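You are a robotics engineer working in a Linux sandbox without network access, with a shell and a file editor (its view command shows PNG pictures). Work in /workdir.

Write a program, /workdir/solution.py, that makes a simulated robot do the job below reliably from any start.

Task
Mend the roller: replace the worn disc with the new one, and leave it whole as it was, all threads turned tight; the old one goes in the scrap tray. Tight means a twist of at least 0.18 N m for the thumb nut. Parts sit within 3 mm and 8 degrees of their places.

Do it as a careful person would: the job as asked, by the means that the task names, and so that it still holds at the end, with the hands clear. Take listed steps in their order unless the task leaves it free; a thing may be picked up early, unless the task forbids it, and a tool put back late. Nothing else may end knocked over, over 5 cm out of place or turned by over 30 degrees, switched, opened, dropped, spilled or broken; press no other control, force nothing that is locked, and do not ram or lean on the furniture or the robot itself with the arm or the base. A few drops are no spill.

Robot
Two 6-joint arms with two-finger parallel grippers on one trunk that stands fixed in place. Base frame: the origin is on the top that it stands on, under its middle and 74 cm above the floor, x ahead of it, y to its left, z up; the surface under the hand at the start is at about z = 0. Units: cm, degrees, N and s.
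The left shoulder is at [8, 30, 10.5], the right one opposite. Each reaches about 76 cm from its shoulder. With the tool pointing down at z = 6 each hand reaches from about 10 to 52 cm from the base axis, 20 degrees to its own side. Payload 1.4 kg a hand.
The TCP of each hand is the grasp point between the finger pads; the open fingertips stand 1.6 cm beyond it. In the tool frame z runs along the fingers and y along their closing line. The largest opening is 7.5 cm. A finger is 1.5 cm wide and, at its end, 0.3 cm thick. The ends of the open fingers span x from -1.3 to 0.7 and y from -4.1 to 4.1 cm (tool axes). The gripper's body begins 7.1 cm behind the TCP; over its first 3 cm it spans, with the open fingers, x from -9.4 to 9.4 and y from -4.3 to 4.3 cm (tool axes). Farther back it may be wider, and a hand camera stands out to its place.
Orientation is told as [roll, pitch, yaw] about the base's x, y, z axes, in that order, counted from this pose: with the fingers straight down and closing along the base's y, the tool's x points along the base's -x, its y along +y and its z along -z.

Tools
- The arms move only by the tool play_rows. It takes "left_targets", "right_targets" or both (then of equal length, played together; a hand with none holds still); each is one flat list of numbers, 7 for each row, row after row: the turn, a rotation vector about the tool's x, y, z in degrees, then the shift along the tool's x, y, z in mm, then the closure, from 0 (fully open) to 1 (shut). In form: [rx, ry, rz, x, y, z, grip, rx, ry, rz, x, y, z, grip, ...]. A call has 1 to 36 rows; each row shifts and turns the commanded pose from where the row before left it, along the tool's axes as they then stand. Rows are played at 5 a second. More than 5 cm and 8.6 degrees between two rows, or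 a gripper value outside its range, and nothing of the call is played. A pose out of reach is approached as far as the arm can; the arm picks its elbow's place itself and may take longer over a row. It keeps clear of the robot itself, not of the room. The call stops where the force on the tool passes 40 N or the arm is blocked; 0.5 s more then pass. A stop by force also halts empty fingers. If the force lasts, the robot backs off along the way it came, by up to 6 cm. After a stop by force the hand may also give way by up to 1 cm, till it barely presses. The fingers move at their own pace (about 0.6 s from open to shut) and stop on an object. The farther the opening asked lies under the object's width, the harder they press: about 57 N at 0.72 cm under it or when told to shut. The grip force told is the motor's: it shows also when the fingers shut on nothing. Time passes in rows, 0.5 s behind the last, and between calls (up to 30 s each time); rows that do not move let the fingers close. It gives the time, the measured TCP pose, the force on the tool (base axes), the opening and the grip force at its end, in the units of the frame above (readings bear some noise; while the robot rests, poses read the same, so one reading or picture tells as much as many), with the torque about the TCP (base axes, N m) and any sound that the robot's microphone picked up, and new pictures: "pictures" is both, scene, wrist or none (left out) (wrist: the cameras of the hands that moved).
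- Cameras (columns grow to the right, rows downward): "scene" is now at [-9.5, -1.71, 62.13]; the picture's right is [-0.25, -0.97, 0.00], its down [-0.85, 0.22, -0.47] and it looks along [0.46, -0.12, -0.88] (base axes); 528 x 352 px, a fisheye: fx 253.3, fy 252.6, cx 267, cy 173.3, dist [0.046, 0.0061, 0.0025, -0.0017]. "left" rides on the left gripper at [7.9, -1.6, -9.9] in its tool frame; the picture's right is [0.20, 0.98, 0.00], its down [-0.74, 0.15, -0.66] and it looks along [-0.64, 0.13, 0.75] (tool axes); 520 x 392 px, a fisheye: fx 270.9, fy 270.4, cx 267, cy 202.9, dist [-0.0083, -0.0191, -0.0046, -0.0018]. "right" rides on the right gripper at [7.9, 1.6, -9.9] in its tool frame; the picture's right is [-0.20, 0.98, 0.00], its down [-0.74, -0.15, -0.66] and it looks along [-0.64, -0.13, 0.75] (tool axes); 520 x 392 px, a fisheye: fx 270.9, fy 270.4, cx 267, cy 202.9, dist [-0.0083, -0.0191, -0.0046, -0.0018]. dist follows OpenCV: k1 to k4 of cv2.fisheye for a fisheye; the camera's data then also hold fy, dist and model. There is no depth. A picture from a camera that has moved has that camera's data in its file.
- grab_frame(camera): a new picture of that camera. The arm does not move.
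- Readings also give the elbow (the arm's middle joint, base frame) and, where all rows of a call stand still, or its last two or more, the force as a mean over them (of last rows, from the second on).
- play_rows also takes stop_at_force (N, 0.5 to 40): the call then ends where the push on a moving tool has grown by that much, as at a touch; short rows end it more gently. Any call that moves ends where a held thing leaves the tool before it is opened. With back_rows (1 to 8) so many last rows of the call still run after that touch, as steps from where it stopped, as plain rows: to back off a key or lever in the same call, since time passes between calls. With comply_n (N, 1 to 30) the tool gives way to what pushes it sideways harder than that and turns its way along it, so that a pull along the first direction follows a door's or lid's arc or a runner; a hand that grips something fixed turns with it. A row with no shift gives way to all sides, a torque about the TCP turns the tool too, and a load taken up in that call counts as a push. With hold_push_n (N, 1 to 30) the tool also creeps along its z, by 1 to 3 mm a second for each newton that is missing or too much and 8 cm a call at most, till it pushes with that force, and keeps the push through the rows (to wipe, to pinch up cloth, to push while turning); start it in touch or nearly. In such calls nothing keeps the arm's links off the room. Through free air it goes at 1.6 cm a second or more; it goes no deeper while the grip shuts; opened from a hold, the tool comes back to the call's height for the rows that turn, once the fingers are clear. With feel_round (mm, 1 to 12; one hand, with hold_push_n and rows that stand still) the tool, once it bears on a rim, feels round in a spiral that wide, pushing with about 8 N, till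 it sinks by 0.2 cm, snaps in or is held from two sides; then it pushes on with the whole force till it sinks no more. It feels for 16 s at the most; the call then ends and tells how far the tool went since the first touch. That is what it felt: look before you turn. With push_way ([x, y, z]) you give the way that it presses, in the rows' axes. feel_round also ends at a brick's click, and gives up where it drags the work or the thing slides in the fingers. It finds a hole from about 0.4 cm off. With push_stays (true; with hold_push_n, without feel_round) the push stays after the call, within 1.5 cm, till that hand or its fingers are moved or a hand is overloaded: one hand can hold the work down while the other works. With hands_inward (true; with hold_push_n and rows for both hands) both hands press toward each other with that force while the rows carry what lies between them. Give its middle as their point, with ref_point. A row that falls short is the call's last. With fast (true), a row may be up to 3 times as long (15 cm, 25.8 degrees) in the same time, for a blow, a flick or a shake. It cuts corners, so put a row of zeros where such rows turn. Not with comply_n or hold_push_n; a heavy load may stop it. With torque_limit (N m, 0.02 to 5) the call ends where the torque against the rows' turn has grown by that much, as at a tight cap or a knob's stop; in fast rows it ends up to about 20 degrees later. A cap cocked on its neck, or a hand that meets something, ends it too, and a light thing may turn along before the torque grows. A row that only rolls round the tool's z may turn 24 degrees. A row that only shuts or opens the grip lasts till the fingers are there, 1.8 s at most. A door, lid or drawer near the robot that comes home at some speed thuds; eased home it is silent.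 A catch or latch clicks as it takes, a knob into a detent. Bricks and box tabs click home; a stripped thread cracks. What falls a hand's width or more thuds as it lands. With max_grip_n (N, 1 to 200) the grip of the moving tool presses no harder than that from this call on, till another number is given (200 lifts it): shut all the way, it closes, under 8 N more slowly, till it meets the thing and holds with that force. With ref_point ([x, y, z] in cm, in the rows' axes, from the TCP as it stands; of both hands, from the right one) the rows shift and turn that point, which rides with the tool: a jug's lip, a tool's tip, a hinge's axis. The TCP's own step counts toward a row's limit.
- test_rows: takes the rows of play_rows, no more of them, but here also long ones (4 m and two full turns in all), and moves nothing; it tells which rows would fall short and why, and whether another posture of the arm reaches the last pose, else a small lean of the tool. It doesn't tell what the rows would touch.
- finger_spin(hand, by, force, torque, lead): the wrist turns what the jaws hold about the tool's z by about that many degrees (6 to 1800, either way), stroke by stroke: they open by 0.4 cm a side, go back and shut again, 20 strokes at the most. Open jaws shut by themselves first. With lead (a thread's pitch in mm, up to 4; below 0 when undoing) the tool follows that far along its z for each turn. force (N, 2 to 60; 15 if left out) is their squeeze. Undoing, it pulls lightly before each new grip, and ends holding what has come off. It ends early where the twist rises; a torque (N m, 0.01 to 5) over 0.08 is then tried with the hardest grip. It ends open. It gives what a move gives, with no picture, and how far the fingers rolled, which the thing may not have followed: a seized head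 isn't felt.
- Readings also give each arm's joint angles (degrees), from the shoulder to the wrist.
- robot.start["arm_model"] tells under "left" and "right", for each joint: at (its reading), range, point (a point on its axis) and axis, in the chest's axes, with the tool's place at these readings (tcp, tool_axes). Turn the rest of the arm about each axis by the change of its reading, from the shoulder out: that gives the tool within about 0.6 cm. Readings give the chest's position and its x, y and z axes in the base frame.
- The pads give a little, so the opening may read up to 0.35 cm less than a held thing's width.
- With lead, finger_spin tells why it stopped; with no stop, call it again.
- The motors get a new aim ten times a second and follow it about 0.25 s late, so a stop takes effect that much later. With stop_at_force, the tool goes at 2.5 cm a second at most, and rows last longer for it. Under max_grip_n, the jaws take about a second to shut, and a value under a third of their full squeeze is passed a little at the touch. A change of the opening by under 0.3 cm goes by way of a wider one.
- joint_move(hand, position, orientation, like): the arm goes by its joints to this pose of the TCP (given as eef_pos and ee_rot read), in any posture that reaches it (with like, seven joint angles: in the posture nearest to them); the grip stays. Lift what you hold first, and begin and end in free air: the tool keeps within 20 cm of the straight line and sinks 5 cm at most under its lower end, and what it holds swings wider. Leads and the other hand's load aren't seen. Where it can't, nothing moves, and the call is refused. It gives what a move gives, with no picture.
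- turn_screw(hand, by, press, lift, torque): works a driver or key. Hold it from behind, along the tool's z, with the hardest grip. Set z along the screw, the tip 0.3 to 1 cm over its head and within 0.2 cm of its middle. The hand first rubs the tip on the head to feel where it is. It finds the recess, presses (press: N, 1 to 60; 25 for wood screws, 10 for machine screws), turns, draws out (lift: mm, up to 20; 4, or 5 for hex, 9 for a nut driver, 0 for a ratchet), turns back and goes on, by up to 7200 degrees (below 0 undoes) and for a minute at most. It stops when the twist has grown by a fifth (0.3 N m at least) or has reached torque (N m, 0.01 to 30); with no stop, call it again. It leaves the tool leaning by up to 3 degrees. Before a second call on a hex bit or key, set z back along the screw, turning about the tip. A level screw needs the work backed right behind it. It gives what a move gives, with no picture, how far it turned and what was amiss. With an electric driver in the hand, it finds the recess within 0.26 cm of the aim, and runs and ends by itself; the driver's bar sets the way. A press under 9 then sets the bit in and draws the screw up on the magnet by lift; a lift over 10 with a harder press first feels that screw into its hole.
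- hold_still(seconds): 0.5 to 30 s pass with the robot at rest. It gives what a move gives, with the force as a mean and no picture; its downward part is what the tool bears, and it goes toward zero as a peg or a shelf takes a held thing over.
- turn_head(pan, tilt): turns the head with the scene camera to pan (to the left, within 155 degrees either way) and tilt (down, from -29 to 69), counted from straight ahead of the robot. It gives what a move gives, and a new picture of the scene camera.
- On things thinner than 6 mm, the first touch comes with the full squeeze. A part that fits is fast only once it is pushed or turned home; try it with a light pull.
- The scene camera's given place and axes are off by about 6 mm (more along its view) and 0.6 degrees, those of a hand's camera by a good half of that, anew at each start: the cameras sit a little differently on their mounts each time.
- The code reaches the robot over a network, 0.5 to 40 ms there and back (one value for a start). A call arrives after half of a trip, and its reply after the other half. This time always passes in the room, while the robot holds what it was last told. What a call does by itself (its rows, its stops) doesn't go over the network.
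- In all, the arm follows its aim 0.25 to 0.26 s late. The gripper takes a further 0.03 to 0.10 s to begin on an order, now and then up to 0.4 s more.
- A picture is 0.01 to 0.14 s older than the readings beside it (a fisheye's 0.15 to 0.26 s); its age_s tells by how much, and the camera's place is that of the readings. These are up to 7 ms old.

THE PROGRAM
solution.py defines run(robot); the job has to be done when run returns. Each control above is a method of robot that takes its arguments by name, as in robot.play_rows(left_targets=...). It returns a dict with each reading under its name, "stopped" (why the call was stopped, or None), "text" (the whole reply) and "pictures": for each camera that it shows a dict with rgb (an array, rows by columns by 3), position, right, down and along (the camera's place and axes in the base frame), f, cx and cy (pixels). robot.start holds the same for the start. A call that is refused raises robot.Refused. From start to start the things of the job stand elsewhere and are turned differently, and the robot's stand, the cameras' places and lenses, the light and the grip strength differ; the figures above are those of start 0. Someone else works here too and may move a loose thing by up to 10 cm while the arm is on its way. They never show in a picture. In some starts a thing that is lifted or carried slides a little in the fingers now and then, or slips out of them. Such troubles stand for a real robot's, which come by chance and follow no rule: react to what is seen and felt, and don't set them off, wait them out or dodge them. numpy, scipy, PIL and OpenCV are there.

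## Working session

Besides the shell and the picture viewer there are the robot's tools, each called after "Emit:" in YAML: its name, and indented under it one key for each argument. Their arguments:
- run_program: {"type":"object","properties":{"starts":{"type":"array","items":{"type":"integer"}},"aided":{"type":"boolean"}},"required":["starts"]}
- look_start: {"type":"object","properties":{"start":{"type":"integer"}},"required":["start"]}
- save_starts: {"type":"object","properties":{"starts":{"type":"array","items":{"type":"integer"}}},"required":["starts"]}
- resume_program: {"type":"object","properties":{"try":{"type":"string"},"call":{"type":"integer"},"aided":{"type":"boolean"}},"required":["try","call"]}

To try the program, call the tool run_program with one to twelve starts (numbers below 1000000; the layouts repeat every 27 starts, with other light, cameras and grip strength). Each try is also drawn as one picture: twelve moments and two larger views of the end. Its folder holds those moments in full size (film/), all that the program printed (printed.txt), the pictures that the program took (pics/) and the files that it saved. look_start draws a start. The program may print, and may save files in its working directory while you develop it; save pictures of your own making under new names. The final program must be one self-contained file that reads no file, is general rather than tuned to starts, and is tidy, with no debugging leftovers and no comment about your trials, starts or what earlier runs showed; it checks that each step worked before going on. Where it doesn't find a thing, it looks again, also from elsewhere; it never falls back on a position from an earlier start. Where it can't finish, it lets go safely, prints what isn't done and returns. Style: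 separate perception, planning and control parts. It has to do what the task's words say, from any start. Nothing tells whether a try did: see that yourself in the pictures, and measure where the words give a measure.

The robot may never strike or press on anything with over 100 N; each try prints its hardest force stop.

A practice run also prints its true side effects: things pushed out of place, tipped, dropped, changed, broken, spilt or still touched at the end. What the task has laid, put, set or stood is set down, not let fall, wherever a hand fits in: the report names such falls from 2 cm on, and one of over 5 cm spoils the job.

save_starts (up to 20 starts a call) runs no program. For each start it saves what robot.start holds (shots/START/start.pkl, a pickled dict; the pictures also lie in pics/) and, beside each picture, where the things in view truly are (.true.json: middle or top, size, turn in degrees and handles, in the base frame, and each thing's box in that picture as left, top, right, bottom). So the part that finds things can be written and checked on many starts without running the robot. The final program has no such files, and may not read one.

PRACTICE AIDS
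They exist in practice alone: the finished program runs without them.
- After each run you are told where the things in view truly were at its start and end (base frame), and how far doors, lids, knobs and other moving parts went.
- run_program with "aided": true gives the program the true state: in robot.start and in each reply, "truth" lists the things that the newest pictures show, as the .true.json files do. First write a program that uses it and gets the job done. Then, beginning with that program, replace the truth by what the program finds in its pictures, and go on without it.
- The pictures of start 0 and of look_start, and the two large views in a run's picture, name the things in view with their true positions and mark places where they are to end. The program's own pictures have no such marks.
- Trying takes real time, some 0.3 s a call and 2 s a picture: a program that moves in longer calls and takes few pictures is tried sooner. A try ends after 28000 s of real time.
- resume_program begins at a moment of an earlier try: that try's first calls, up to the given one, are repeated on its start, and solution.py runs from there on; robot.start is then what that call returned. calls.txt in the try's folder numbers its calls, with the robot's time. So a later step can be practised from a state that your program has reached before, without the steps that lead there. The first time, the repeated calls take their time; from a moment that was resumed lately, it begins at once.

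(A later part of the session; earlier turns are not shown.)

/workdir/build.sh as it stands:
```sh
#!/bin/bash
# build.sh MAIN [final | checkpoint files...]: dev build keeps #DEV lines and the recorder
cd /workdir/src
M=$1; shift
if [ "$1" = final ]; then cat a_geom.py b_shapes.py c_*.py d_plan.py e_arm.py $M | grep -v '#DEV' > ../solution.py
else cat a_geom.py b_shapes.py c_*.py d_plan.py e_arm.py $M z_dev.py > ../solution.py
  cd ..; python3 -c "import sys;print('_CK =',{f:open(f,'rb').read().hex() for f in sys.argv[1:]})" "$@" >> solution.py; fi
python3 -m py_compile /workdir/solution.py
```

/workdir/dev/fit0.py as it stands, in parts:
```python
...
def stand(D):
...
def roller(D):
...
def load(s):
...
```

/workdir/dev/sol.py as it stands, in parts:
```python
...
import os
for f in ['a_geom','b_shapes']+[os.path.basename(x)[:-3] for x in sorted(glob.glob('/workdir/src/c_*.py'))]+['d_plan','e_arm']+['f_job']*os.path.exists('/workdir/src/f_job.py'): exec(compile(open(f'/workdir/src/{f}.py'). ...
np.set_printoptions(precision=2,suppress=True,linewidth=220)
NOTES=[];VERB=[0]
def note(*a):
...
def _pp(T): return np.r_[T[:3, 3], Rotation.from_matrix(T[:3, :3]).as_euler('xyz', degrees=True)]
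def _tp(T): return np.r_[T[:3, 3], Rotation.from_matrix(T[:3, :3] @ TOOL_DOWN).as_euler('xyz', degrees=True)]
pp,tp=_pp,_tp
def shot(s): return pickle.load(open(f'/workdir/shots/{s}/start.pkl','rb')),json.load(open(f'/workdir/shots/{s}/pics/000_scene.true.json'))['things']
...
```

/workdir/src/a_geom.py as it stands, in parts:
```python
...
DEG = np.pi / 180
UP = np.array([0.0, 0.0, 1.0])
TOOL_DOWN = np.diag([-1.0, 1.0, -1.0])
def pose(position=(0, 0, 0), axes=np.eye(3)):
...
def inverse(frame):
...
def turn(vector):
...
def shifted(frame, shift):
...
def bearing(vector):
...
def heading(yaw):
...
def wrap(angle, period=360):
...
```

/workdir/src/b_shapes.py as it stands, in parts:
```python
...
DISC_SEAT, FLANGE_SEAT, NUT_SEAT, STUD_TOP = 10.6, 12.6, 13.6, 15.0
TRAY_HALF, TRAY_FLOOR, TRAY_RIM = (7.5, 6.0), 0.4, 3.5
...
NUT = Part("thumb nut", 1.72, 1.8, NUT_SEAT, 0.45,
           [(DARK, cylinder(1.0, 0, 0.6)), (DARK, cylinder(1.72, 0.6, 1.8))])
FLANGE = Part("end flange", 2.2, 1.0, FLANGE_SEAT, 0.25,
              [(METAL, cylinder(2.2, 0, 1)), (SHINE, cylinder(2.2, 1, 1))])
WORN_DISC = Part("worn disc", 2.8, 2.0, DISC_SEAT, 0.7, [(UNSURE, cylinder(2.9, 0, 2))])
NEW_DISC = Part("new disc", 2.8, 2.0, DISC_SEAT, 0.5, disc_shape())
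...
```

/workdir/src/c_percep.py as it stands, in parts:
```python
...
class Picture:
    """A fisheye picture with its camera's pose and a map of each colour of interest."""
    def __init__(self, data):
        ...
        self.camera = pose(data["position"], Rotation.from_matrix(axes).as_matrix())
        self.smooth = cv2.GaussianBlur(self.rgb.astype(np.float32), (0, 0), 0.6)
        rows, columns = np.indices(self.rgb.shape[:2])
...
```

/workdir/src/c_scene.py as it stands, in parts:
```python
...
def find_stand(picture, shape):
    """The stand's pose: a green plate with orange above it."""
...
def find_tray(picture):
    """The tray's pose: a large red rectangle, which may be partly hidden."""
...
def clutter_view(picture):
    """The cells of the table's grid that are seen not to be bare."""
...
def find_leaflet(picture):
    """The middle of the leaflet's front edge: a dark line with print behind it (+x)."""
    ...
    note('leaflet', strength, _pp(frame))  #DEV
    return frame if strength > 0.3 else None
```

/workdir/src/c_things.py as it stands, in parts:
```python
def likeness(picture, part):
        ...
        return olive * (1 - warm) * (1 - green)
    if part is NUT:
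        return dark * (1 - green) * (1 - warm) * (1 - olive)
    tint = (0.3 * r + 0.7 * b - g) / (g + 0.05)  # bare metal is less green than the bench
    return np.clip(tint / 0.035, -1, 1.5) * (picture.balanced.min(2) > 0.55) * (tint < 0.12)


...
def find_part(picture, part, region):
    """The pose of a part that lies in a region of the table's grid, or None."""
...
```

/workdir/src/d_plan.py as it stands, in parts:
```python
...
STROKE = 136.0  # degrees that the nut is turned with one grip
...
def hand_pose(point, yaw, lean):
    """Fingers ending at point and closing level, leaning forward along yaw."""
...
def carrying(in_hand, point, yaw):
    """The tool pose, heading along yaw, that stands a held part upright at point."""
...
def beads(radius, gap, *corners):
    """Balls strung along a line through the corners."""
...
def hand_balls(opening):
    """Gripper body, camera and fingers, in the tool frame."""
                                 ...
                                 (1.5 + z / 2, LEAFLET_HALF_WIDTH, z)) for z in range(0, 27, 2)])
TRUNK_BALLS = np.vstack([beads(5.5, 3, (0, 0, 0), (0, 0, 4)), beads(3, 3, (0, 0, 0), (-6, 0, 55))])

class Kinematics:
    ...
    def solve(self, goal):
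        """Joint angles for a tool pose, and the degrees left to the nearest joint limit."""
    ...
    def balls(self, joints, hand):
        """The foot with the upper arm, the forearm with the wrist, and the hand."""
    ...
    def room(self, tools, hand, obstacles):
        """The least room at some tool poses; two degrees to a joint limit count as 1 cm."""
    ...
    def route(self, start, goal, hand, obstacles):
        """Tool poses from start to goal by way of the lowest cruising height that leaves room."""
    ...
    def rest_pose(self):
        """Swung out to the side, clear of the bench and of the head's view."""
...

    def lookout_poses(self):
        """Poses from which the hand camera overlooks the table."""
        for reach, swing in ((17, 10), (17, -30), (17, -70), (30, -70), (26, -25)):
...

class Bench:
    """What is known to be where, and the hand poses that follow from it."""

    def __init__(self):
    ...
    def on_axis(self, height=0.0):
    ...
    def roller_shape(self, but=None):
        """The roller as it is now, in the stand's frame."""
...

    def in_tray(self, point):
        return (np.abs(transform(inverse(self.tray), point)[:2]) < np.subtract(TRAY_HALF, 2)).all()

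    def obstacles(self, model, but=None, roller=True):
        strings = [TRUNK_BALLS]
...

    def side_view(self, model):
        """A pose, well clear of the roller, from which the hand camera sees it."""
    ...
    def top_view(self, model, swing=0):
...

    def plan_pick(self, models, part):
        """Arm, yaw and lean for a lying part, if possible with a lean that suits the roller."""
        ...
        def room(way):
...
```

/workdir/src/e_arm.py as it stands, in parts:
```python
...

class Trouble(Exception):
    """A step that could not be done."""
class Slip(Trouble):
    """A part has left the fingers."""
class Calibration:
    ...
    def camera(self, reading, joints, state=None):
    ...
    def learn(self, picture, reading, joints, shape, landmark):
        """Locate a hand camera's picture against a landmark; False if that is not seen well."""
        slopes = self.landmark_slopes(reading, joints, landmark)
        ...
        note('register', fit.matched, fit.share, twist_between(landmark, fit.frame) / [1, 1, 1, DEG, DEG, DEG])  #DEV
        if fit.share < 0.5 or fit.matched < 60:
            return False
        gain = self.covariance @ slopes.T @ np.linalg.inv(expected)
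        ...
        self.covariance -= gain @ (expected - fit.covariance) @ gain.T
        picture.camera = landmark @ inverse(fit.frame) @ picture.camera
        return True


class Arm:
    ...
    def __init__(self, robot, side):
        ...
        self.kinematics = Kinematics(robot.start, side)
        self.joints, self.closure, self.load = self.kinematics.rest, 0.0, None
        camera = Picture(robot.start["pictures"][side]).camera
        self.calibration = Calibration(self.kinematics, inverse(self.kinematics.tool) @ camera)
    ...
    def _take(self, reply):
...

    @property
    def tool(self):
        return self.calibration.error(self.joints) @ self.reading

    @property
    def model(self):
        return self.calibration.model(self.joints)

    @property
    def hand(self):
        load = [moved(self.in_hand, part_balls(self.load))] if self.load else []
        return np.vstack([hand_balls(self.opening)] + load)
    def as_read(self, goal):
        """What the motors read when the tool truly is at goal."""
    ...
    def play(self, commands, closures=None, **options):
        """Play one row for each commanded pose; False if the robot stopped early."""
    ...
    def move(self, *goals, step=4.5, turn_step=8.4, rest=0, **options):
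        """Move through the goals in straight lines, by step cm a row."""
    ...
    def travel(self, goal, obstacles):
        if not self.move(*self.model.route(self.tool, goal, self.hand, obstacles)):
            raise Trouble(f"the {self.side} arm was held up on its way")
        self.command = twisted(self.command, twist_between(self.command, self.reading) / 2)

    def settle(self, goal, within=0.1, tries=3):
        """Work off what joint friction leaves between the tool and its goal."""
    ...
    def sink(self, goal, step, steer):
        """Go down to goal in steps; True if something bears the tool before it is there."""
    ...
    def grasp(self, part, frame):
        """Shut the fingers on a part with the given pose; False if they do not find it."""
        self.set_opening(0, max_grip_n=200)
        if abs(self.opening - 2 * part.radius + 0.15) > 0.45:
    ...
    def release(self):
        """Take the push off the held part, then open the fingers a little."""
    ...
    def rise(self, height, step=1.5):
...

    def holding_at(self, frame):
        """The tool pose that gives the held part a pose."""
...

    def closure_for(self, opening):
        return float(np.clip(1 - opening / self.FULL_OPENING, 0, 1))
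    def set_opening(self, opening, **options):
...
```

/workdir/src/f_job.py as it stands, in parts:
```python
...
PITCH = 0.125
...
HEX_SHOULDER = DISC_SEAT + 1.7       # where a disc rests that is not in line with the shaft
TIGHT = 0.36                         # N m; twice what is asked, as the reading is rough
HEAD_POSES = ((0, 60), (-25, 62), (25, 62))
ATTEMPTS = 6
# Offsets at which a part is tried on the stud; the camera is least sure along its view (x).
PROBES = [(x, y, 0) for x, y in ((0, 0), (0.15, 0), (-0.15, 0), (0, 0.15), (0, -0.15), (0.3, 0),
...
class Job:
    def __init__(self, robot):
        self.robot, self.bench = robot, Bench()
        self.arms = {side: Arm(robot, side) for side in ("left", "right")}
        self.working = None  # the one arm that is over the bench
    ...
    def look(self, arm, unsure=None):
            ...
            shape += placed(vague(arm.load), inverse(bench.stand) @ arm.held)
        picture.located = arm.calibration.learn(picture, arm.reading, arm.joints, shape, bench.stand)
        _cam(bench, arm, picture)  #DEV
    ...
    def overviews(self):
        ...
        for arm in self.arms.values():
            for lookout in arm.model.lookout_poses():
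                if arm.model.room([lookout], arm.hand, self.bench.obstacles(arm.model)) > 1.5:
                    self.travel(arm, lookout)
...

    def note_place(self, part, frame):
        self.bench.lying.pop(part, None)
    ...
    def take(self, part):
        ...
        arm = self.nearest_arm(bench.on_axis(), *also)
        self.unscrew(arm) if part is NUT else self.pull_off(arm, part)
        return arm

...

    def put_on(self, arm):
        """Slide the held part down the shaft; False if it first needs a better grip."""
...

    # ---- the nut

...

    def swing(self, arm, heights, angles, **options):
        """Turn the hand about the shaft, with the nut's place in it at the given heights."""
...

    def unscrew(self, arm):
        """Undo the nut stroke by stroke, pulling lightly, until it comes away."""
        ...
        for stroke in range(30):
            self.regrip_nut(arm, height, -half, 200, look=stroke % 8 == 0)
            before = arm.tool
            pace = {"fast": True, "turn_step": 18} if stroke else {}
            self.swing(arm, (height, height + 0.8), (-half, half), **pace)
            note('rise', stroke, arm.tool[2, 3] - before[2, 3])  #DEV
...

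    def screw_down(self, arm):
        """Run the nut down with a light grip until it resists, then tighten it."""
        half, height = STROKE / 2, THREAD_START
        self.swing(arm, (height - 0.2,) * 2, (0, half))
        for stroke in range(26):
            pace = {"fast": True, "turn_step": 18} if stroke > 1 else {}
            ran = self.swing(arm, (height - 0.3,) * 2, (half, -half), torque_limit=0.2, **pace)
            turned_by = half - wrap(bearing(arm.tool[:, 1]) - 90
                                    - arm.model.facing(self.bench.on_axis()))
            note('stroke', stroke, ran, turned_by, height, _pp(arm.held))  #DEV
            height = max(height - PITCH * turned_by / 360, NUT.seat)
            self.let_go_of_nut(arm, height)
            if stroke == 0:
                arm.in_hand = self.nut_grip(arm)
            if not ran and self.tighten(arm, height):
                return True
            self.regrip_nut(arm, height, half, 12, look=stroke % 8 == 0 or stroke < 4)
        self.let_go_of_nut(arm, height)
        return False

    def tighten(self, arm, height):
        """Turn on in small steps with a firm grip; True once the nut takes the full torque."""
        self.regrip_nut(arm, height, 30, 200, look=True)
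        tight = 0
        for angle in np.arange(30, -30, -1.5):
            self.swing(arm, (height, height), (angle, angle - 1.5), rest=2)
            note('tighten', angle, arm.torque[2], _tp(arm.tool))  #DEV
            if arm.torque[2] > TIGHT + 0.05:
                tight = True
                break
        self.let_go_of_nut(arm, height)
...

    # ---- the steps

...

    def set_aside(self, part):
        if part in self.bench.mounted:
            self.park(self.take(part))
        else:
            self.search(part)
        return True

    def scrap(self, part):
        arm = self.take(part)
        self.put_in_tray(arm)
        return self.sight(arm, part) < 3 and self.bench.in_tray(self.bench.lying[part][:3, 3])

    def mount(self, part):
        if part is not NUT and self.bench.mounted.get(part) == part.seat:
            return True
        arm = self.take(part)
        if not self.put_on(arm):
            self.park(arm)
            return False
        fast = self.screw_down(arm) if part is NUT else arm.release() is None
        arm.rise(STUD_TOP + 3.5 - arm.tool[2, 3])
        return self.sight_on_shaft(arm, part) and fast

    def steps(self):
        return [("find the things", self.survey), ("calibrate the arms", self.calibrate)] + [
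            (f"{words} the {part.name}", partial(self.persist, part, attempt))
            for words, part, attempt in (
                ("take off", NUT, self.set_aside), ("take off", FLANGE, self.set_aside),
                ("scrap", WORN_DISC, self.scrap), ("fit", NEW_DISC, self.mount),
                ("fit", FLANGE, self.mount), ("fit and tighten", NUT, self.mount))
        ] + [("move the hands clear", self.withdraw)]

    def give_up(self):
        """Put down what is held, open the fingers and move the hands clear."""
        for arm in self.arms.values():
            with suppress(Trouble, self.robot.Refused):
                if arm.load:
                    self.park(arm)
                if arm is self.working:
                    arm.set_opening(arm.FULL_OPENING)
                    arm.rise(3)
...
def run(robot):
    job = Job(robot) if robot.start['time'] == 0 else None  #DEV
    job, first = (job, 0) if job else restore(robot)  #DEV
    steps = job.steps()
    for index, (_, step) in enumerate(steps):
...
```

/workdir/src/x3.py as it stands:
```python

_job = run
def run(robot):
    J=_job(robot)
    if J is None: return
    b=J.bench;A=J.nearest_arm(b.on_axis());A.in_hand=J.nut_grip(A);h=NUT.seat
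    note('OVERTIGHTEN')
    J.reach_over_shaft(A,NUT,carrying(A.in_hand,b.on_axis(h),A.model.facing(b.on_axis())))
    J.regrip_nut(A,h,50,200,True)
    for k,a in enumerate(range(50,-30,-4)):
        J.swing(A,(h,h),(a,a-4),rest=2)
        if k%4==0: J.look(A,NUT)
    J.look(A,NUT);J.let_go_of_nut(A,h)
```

View /workdir/dev/m1.png

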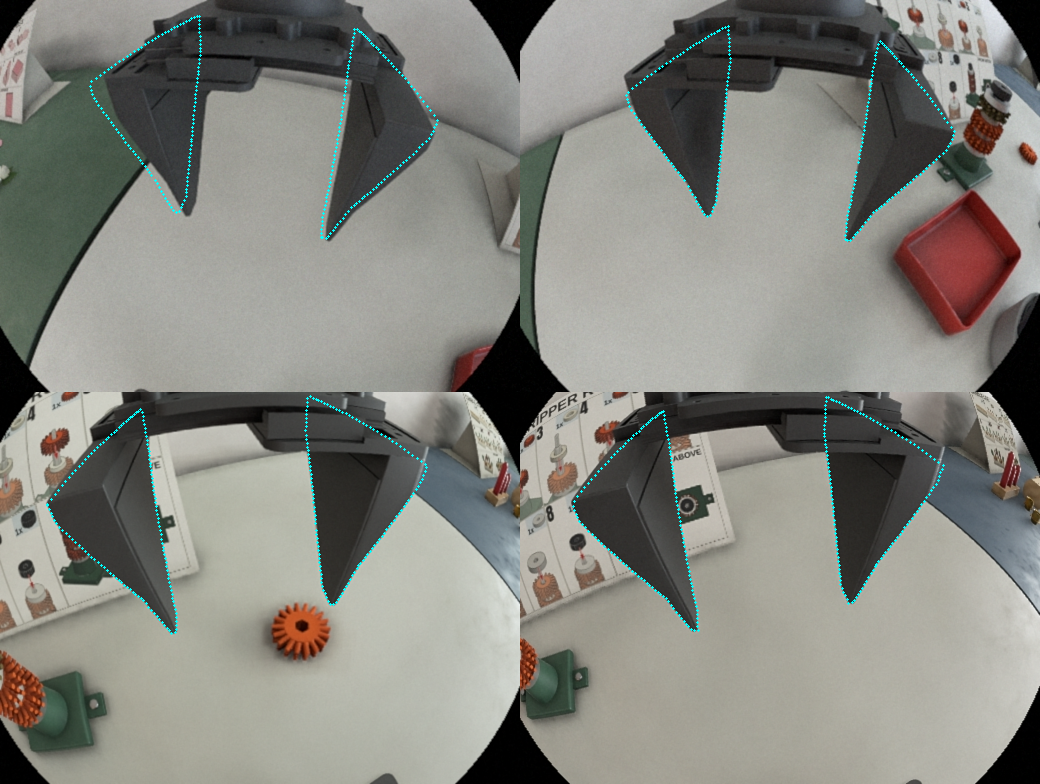

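```bash
cd /workdir; python3 - <<'E'
import re
def sub(f,a,b,n=1):
    s=open('src/'+f).read(); assert s.count(a)>=1,(f,a); open('src/'+f,'w').write(s.replace(a,b) if n==0 else s.replace(a,b,n))
def cut(f,a,b,new):
    s=open('src/'+f).read(); i=s.index(a); j=s.index(b,i); open('src/'+f,'w').write(s[:i]+new+s[j:])
sub('d_plan.py','beads(3, 3, (0, 0, 0), (-6, 0, 55))])','beads(3, 3, (0, 0, 0), (-9, 0, 35))])')
cut('d_plan.py','\n    def lookout_poses','\n\nclass Bench','')
sub('d_plan.py','''    def side_view(self''','''    def lookouts(self, model):
        """Poses from which the hand camera overlooks the table."""
        for reach, swing in ((17, -10), (17, -35), (17, -70), (30, -75), (28, -25), (22, 20)):
            yaw = swing * np.sign(model.foot[1])
            view = hand_pose(model.foot + reach * heading(yaw) + 13.5 * UP, yaw, 3)
            if model.room([view], hand_balls(7.5), self.obstacles(model)) > 1.5:
                yield view

    def side_view(self''')
sub('d_plan.py','''    def plan_pick(self''','''    def mounting_yaw(self, part, in_hand, near):
        """The nearest yaw of the hand at which the held part's bore fits the shaft."""
        frame = carrying(in_hand, self.on_axis(), near) @ in_hand
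        mismatch = wrap(bearing(frame[:, 0]) - bearing(self.stand[:, 0]), 60)
        return near - mismatch if part is NEW_DISC else near

    def plan_pick(self''')
sub('c_percep.py','''        self.smooth = cv2''','''        self.located = False  # whether the camera's pose has been checked against the landmark
        self.smooth = cv2''')
sub('e_arm.py','''against a landmark; False if that is not seen well."""''','''against a landmark, if that is seen well."""''')
sub('e_arm.py','''fit.matched < 60:
            return False''','''fit.matched < 60:
            return''')
sub('e_arm.py','''@ picture.camera
        return True
''','''@ picture.camera
        picture.located = True
''')
cut('e_arm.py','    def holding_at','    def closure_for','')
sub('e_arm.py','''    @property
    def held(self):
        """The pose of the held part."""
        return self.tool @ self.in_hand

''','')
sub('e_arm.py','''    @property
    def model(self):''','''    @property
    def yaw(self):
        return bearing(self.tool[:, 1]) - 90

    @property
    def held(self):
        """The pose of the held part."""
        return self.tool @ self.in_hand

    @property
    def model(self):''')
sub('e_arm.py','''        self.joints, self.closure, self.load = self.kinematics.rest, 0.0, None
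''','''        self.joints, self.closure = self.kinematics.rest, 0.0
        self.load = self.in_hand = None  # the held part, and its pose in the tool frame
''')
sub('e_arm.py','''        if not self.move(*self.model.route(self.tool, goal, self.hand, obstacles)):
            raise Trouble(f"the {self.side} arm was held up on its way")
''','''        if not any(self.move(*self.model.route(self.tool, goal, self.hand, obstacles))
                   for _ in range(2)):
            raise Trouble(f"the {self.side} arm was held up on its way")
''')
f='f_job.py'
sub(f,'TIGHT = 0.36                         # N m; twice what is asked, as the reading is rough','TIGHT = 0.18 + 0.32                  # N m: what is asked, and a margin for the wrist\'s friction')
sub(f,'picture.located = arm.calibration.learn(','arm.calibration.learn(')
cut(f,'            for lookout in arm.model.lookout_poses():\n                if arm','    def note_place','''            for lookout in self.bench.lookouts(arm.model):
                self.travel(arm, lookout)
                yield self.look_at_table(arm)

    def survey(self):
        """Draw the arms aside and find the things with the head's camera."""
        bench = self.bench
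        for arm in self.arms.values():
            x, y, _ = arm.tool[:3, 3]
            arm.move(pose([min(x, arm.kinematics.foot[0] + 21), y, 14], TOOL_DOWN), step=3)
            arm.travel(arm.model.rest_pose(), TRUNK_BALLS)
            bench.resting_arms[arm.side] = np.vstack(arm.model.balls(arm.joints, arm.hand))
        for picture in self.head_pictures():
            if bench.stand is None:
                bench.stand = find_stand(picture, bench.roller_shape())
            if bench.leaflet is None:
                bench.leaflet = find_leaflet(self.cover_fixtures(picture))
            if bench.tray is None:
                bench.tray = find_tray(self.cover_fixtures(picture))
            if bench.stand is not None and bench.tray is not None:
                bench.clutter = clutter_view(picture)
                self.note_place(NEW_DISC, find_part(picture, NEW_DISC, True))
                return
        raise Trouble("the roller or the scrap tray was not found")

    def calibrate(self, arm):
        """Locate the arm's camera on its hand, and the hand against the roller."""
        bench = self.bench
        for lookout in bench.lookouts(arm.model):
            self.travel(arm, lookout)
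            if arm.find_own_camera():
                break
        for lift in (0, 2, 4):
            self.travel(arm, shifted(bench.side_view(arm.model), lift * UP))
            if self.look(arm).located:
                break
        else:
            raise Trouble(f"the {arm.side} hand's camera does not make out the roller")
        for swing in (35, -35, 0):
            self.travel(arm, bench.top_view(arm.model, swing))
            self.look(arm)

    def prepare(self):
        self.survey()
        first_needed = self.nearest_arm(self.bench.on_axis())
        for arm in sorted(self.arms.values(), key=lambda arm: arm is first_needed):
            self.calibrate(arm)
        if NEW_DISC not in self.bench.lying:
            self.search(NEW_DISC)

''')
sub(f,'''        self.unscrew(arm) if part is NUT else self.pull_off(arm, part)
''','''        if part is NUT:
            self.unscrew(arm)
        else:
            self.pull_off(arm, part)
''')
cut(f,'    def put_on(self','    # ---- the nut','''    def thread_on(self, arm):
        """Get the held part over the stud's tip; False if it first needs a better grip."""
        bench, part = self.bench, arm.load
        yaw = bench.mounting_yaw(part, arm.in_hand, arm.model.facing(bench.on_axis()))

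        def above_tip(lift, aside=(0, 0, 0)):
            point = bench.on_axis(STUD_TOP + lift) + turn(UP * yaw * DEG) @ aside
            return carrying(arm.in_hand, point, yaw)

        def in_reach():
            return arm.model.solve(above_tip(1.5))[1] > 1

        if not in_reach():
            return False
        self.travel(arm, above_tip(1.5))
        for aside in PROBES:
            if not self.sight_load(arm):
                break
            yaw = bench.mounting_yaw(part, arm.in_hand, yaw)
            if not in_reach():
                break
            arm.move(above_tip(1.2, aside), above_tip(0.7, aside))
            arm.sink(above_tip(-0.4, aside), 0.15, steer=True)
            note('probe', aside, arm.held[2, 3])  #DEV
            if arm.held[2, 3] < STUD_TOP - 0.3:
                return True
            arm.move(above_tip(1.3))
        return False

    def slide_down(self, arm, height):
        """Lower the held part on the shaft, turning it to and fro where it catches."""
        yaw = arm.yaw
        for twist in (6, 12, 35, 0):
            arm.sink(carrying(arm.in_hand, self.bench.on_axis(height - 0.5), yaw), 0.3, steer=False)
            if arm.held[2, 3] < height + 0.4:
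                break
            pressing = self.bench.on_axis(arm.held[2, 3] - 0.4)
            arm.move(*[carrying(arm.in_hand, pressing, yaw + angle) for angle in (twist, -twist, 0)],
                     turn_step=2, torque_limit=0.25)

''')
cut(f,'    def swing(self','    def unscrew','''    def stroke_angle(self, arm):
        return wrap(arm.yaw - arm.model.facing(self.bench.on_axis()))

    def swing(self, arm, heights, angles, **options):
        """Turn the hand about the shaft, with the nut's place in it at the given heights."""
        facing = arm.model.facing(self.bench.on_axis())
        count = int(abs(angles[1] - angles[0]) / options.get("turn_step", 8) / 0.9) + 2
        return arm.move(*[carrying(arm.in_hand, self.bench.on_axis(height), facing + angle)
                          for height, angle in zip(np.linspace(*heights, count),
                                                   np.linspace(*angles, count))][1:], **options)

    def regrip_nut(self, arm, height, angle, grip_force, look):
        """Swing the open hand to angle and shut the fingers on the nut."""
        self.swing(arm, (height, height), (self.stroke_angle(arm), angle), fast=True, turn_step=24)
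        if look:
            self.look(arm, unsure=NUT)
            arm.settle(carrying(arm.in_hand, self.bench.on_axis(height), arm.yaw))
        arm.set_opening(0, max_grip_n=grip_force)
        if abs(arm.opening - 2 * NUT.radius) > 0.5:
            raise Slip("the fingers did not find the thumb nut on the stud")

    def let_go_of_nut(self, arm, height):
        unstrained = arm.as_read(carrying(arm.in_hand, self.bench.on_axis(height), arm.yaw))
        arm.load, arm.in_hand = None, self.nut_grip(arm)
        arm.play([unstrained] * 2, [1.0, arm.closure_for(NUT.opening)], max_grip_n=FIRM_GRIP)

''')
sub(f,'self.regrip_nut(arm, height, -half, 200,','self.regrip_nut(arm, height, -half, FIRM_GRIP,')
sub(f,'''            pace = {"fast": True, "turn_step": 18} if stroke else {}
            self.swing(arm, (height, height + 0.8), (-half, half), **pace)''','''            self.swing(arm, (height, height + 0.8), (-half, half), **(BRISK if stroke else {}))''')
sub(f,'ATTEMPTS = 6\n','BRISK = {"fast": True, "turn_step": 18}\nATTEMPTS = 6\n')
sub('e_arm.py','class Trouble(','FIRM_GRIP, LIGHT_GRIP = 200, 16  # limits of the grip force, N\n\n\nclass Trouble(')
sub('e_arm.py','max_grip_n=200','max_grip_n=FIRM_GRIP')
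cut(f,'    def screw_down','    # ---- the steps','''    def screw_down(self, arm):
        """Run the nut down with a light grip until it resists; True once it is tight."""
        half, height = STROKE / 2, THREAD_START
        for stroke in range(24):
            first = self.stroke_angle(arm)
            ran_free = self.swing(arm, (height - 0.3,) * 2, (first, -half), torque_limit=0.2,
                                  max_grip_n=LIGHT_GRIP, **(BRISK if stroke > 1 else {}))
            height -= PITCH * (first - self.stroke_angle(arm)) / 360
            note('stroke', stroke, ran_free, height, _pp(arm.held))  #DEV
            overdue, height = height < NUT.seat - PITCH / 3, max(height, NUT.seat)
            self.let_go_of_nut(arm, height)
            if (overdue or not ran_free) and self.tighten(arm, height):
                return True
            self.regrip_nut(arm, height, half, LIGHT_GRIP, look=stroke % 6 == 0)
        self.let_go_of_nut(arm, height)
        return False

    def tighten(self, arm, height):
        """Turn on in small steps with a firm grip; True once the nut takes the full torque."""
        self.regrip_nut(arm, height, 20, FIRM_GRIP, look=True)
        for angle in np.arange(20, -20, -1.5):
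            self.swing(arm, (height, height), (angle, angle - 1.5), rest=2)
            note('tighten', angle, arm.torque[2], _tp(arm.tool))  #DEV
            if arm.torque[2] > TIGHT:
                break
        tight = arm.torque[2] > TIGHT
        self.let_go_of_nut(arm, height)
        return tight

''')
cut(f,'    def set_aside','    def give_up','''    def set_aside(self, part):
        bench = self.bench
        if part not in bench.mounted:
            self.search(part)
        if part in bench.mounted or bench.in_tray(part):
            self.park(self.take(part))
        return True

    def scrap(self, part):
        bench = self.bench
        if part not in bench.mounted and part not in bench.lying:
            self.search(part)
        if not bench.in_tray(part):
            arm = self.take(part)
            self.put_in_tray(arm)
            self.sight(arm, part)
        return bench.in_tray(part)

    def mount(self, part):
        if part is not NUT and self.bench.mounted.get(part) == part.seat:
            return True
        arm, secure = self.take(part), True
        if not self.thread_on(arm):
            self.park(arm)
            return False
        if part is NUT:
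            self.slide_down(arm, THREAD_START)
            secure = self.screw_down(arm)
        else:
            self.slide_down(arm, part.seat)
            arm.release()
        arm.rise(STUD_TOP + 3.5 - arm.tool[2, 3])
        return self.sight_on_shaft(arm, part) and secure

    def steps(self):
        return [("find the things", self.prepare)] + [
            (f"{words} the {part.name}", partial(self.persist, part, attempt))
            for words, part, attempt in (
                ("take off", NUT, self.set_aside), ("take off", FLANGE, self.set_aside),
                ("scrap", WORN_DISC, self.scrap), ("fit", NEW_DISC, self.mount),
                ("fit", FLANGE, self.mount), ("fit and tighten", NUT, self.mount))
        ] + [("move the hands clear", self.withdraw)]

''')
sub(f,'''    job = Job(robot) if robot.start['time'] == 0 else None  #DEV
    job, first = (job, 0) if job else restore(robot)  #DEV
''','''    job = Job(robot)
    job, first = (job, 0) if robot.start['time'] == 0 else restore(robot)  #DEV
''')
sub(f,'''        self.robot, self.bench = robot, Bench()
''','''        if robot.start['time'] > 0: return  #DEV
        self.robot, self.bench = robot, Bench()
''')
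cut('d_plan.py','    def in_tray','    def obstacles','''    def in_tray(self, part):
        return part in self.lying and all(
            np.abs((inverse(self.tray) @ self.lying[part])[:2, 3]) < np.subtract(TRAY_HALF, 1))

''')
open('src/x4.py','w').write('''

_job = run
def run(robot):
    J=_job(robot)
    if J is None: return
    b=J.bench;A=J.nearest_arm(b.on_axis());A.in_hand=J.nut_grip(A);h=NUT.seat
    note('UNDO TEST')
    J.reach_over_shaft(A,NUT,carrying(A.in_hand,b.on_axis(h),A.model.facing(b.on_axis())))
    J.regrip_nut(A,h,0,200,True)
    for a in np.arange(0,16,0.8):
        J.swing(A,(h,h),(a,a+0.8),rest=2); note('undo',a,A.torque[2],J.stroke_angle(A))
    J.let_go_of_nut(A,h)
''')
open('dev/ed.py','w').write('''def sub(f,a,b,n=1):
    s=open('/workdir/src/'+f).read(); assert s.count(a)>=1,(f,a); open('/workdir/src/'+f,'w').write(s.replace(a,b) if n==0 else s.replace(a,b,n))
def cut(f,a,b,new):
    s=open('/workdir/src/'+f).read(); i=s.index(a); j=s.index(b,i); open('/workdir/src/'+f,'w').write(s[:i]+new+s[j:])
''')
E
./build.sh "f_job.py x4.py"; cd dev; cat > t_survey.py <<'E'
from sol import *
class R:
    def __init__(s,st): s.start=st
for run in sorted(glob.glob('../runs/009_*')):
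    L=pickle.load(open(run+'/log.pkl','rb'))
    for n,kw,r in [l for l in L[:8] if l[0]=='turn_head'][:2]:
        J=Job(R(L[0][2]))
        for A in J.arms.values(): A._take(r)
        NOTES.clear();b=J.bench
        p=J.cover_fixtures(Picture(r['pictures']['scene']))
        b.stand=find_stand(p,b.roller_shape());b.leaflet=find_leaflet(J.cover_fixtures(p));b.tray=find_tray(J.cover_fixtures(p));d=find_part(p,NEW_DISC,True)
        print(run[8:],kw['pan'],[(n[0],)+tuple(round(float(x),2) for x in n[1:] if isinstance(x,(int,float,np.floating))) for n in NOTES],None if b.leaflet is None else pp(b.leaflet)[[0,1,5]],None if d is None else pp(d)[:3],[len(list(b.lookouts(A.model))) for A in J.arms.values()])
print({t['tilt'] for s in range(27) for t in shot(s)[1] if t['name']=='disc'})
E
python3 t_survey.py
```

```text
009_start0 0 [('stand', 0.57, 86.0, 0.77), ('leaflet', 1.01), ('tray', 81.0, 0.87), ('blob', 0.99), ('fit', 21.0, 0.88, 1.0, -29.54)] [37. 13. -2.] [ 14.98 -18.7   -0.01] [6, 6]
009_start0 -25 [('stand', 0.58, 79.0, 0.73), ('leaflet', 1.08), ('tray', 91.0, 0.97), ('blob', 0.98), ('fit', 23.0, 0.92, 1.0, -5.73)] [37.5 13.  -2. ] [ 15.51 -18.68  -0.03] [6, 6]
009_start11 0 [('stand', 0.57, 92.0, 0.83), ('leaflet', 1.14), ('tray', 87.0, 1.0), ('blob', 0.99), ('fit', 28.0, 0.9, 1.0, 23.61)] [39. -9. -8.] [ 28.33 -14.06  -0.02] [6, 6]
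009_start11 -25 [('stand', 0.59, 89.0, 0.81), ('leaflet', 1.18), ('tray', 88.0, 0.99), ('blob', 0.99), ('fit', 21.0, 0.95, 1.0, -22.04)] [ 39.   -10.25  -8.  ] [ 28.53 -14.08  -0.04] [6, 6]
009_start13 0 [('stand', 0.62, 84.0, 0.79), ('leaflet', 1.06), ('tray', 84.0, 1.0), ('blob', 0.99), ('fit', 19.0, 0.86, 1.0, -0.61)] [ 43.75 -14.5    0.  ] [29.59  5.39 -0.04] [6, 6]
009_start13 -25 [('stand', 0.64, 81.0, 0.78), ('leaflet', 1.07), ('tray', 86.0, 1.0), ('blob', 1.0), ('fit', 14.0, 0.78, 1.0, 3.77)] [ 44. -15.   0.] [29.86  5.5  -0.  ] [6, 6]
009_start19 0 [('stand', 0.52, 87.0, 0.83), ('leaflet', 1.12), ('tray', 84.0, 0.9), ('blob', 0.97), ('fit', 22.0, 0.81, 1.0, -1.97)] [41.   -9.75 -4.  ] [33.97  5.36 -0.02] [6, 6]
009_start19 -25 [('stand', 0.55, 86.0, 0.81), ('leaflet', 1.15), ('tray', 78.0, 0.83), ('blob', 0.99), ('fit', 16.0, 0.84, 1.0, 8.07)] [40.75 -9.5  -4.  ] [33.61  5.5  -0.06] [6, 6]
009_start20 0 [('stand', 0.56, 76.0, 0.72), ('leaflet', 1.02), ('tray', 80.0, 0.79), ('blob', 0.99), ('fit', 27.0, 0.96, 1.0, -23.57)] [ 37. -12.  -2.] [ 24.91 -38.54  -0.01] [6, 6]
009_start20 -25 [('stand', 0.57, 70.0, 0.67), ('leaflet', 1.03), ('tray', 85.0, 0.84), ('blob', 0.99), ('fit', 23.0, 0.79, 1.0, -0.1)] [ 37.5  -11.75  -2.  ] [ 25.09 -38.06  -0.05] [6, 6]
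009_start24 0 [('stand', 0.59, 87.0, 0.82), ('leaflet', 0.99), ('tray', 66.0, 0.76), ('blob', 0.99), ('fit', 23.0, 0.82, 1.0, -28.07)] [41.25  5.   -2.  ] [34.94 -2.64 -0.07] [6, 6]
009_start24 -25 [('stand', 0.61, 86.0, 0.88), ('leaflet', 1.01), ('tray', 71.0, 0.81), ('blob', 0.99), ('fit', 21.0, 0.81, 1.0, 25.17)] [41.   4.5  0. ] [34.7  -2.76  0.02] [6, 6]
009_start3 0 [('stand', 0.57, 96.0, 0.91), ('leaflet', 0.98), ('tray', 71.0, 0.69), ('blob', 0.98), ('fit', 29.0, 0.85, 1.0, 3.25)] [ 34.5  -20.25  -2.  ] [ 21.4  -35.81  -0.04] [6, 6]
009_start3 -25 [('stand', 0.59, 82.0, 0.81), ('leaflet', 1.02), ('tray', 70.0, 0.67), ('blob', 0.99), ('fit', 28.0, 0.97, 1.0, 4.91)] [ 34.5 -21.   -2. ] [ 21.39 -36.05  -0.13] [6, 5]
009_start5 0 [('stand', 0.46, 75.0, 0.66), ('leaflet', 1.01), ('tray', 76.0, 0.77), ('blob', 0.99), ('fit', 20.0, 0.83, 1.0, -23.64)] [31.75 -3.    2.  ] [ 23.   -17.23  -0.05] [4, 5]
009_start5 -25 [('stand', 0.51, 82.0, 0.74), ('leaflet', 1.08), ('tray', 83.0, 0.83), ('blob', 0.99), ('fit', 18.0, 0.82, 1.0, 8.1)] [32.25 -3.5   2.  ] [ 23.4  -17.06   0.03] [5, 5]
{0}
```

```bash
cd /workdir; sed -i 's/return frame if strength > 0.3 else None/return frame if strength > 0.5 else None/' src/c_scene.py; ./build.sh "f_job.py x4.py"; cat > dev/dg.sh <<'E'
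#!/bin/bash
# dg.sh RUNGLOB PATTERN
for d in /workdir/runs/$1; do echo -n "== $(basename $d): "; grep -E "$2" $d/notes.txt | cut -c1-${3:-150} | sed 's/np.float64//g; s/array//g; s/  \. play_r//' | tr '\n' '|' | sed 's/  */ /g'; echo; done
E
cat > dev/ln.sh <<'E'
#!/bin/bash
# ln.sh RUN FROM TO [exclude]
awk -v a=$2 -v b=$3 '{ if (match($0,/^\[[0-9]+\]/)) n=substr($0,2,RLENGTH-2)+0; if (n>=a && n<=b) print }' /workdir/runs/$1/notes.txt | grep -vE "${4:-XXXX}" | cut -c1-250 | sed 's/np.float64//g; s/array//g; s/  \. play_r//; s/  */ /g'
E
chmod +x dev/*.sh
```

```text
(no output)
```

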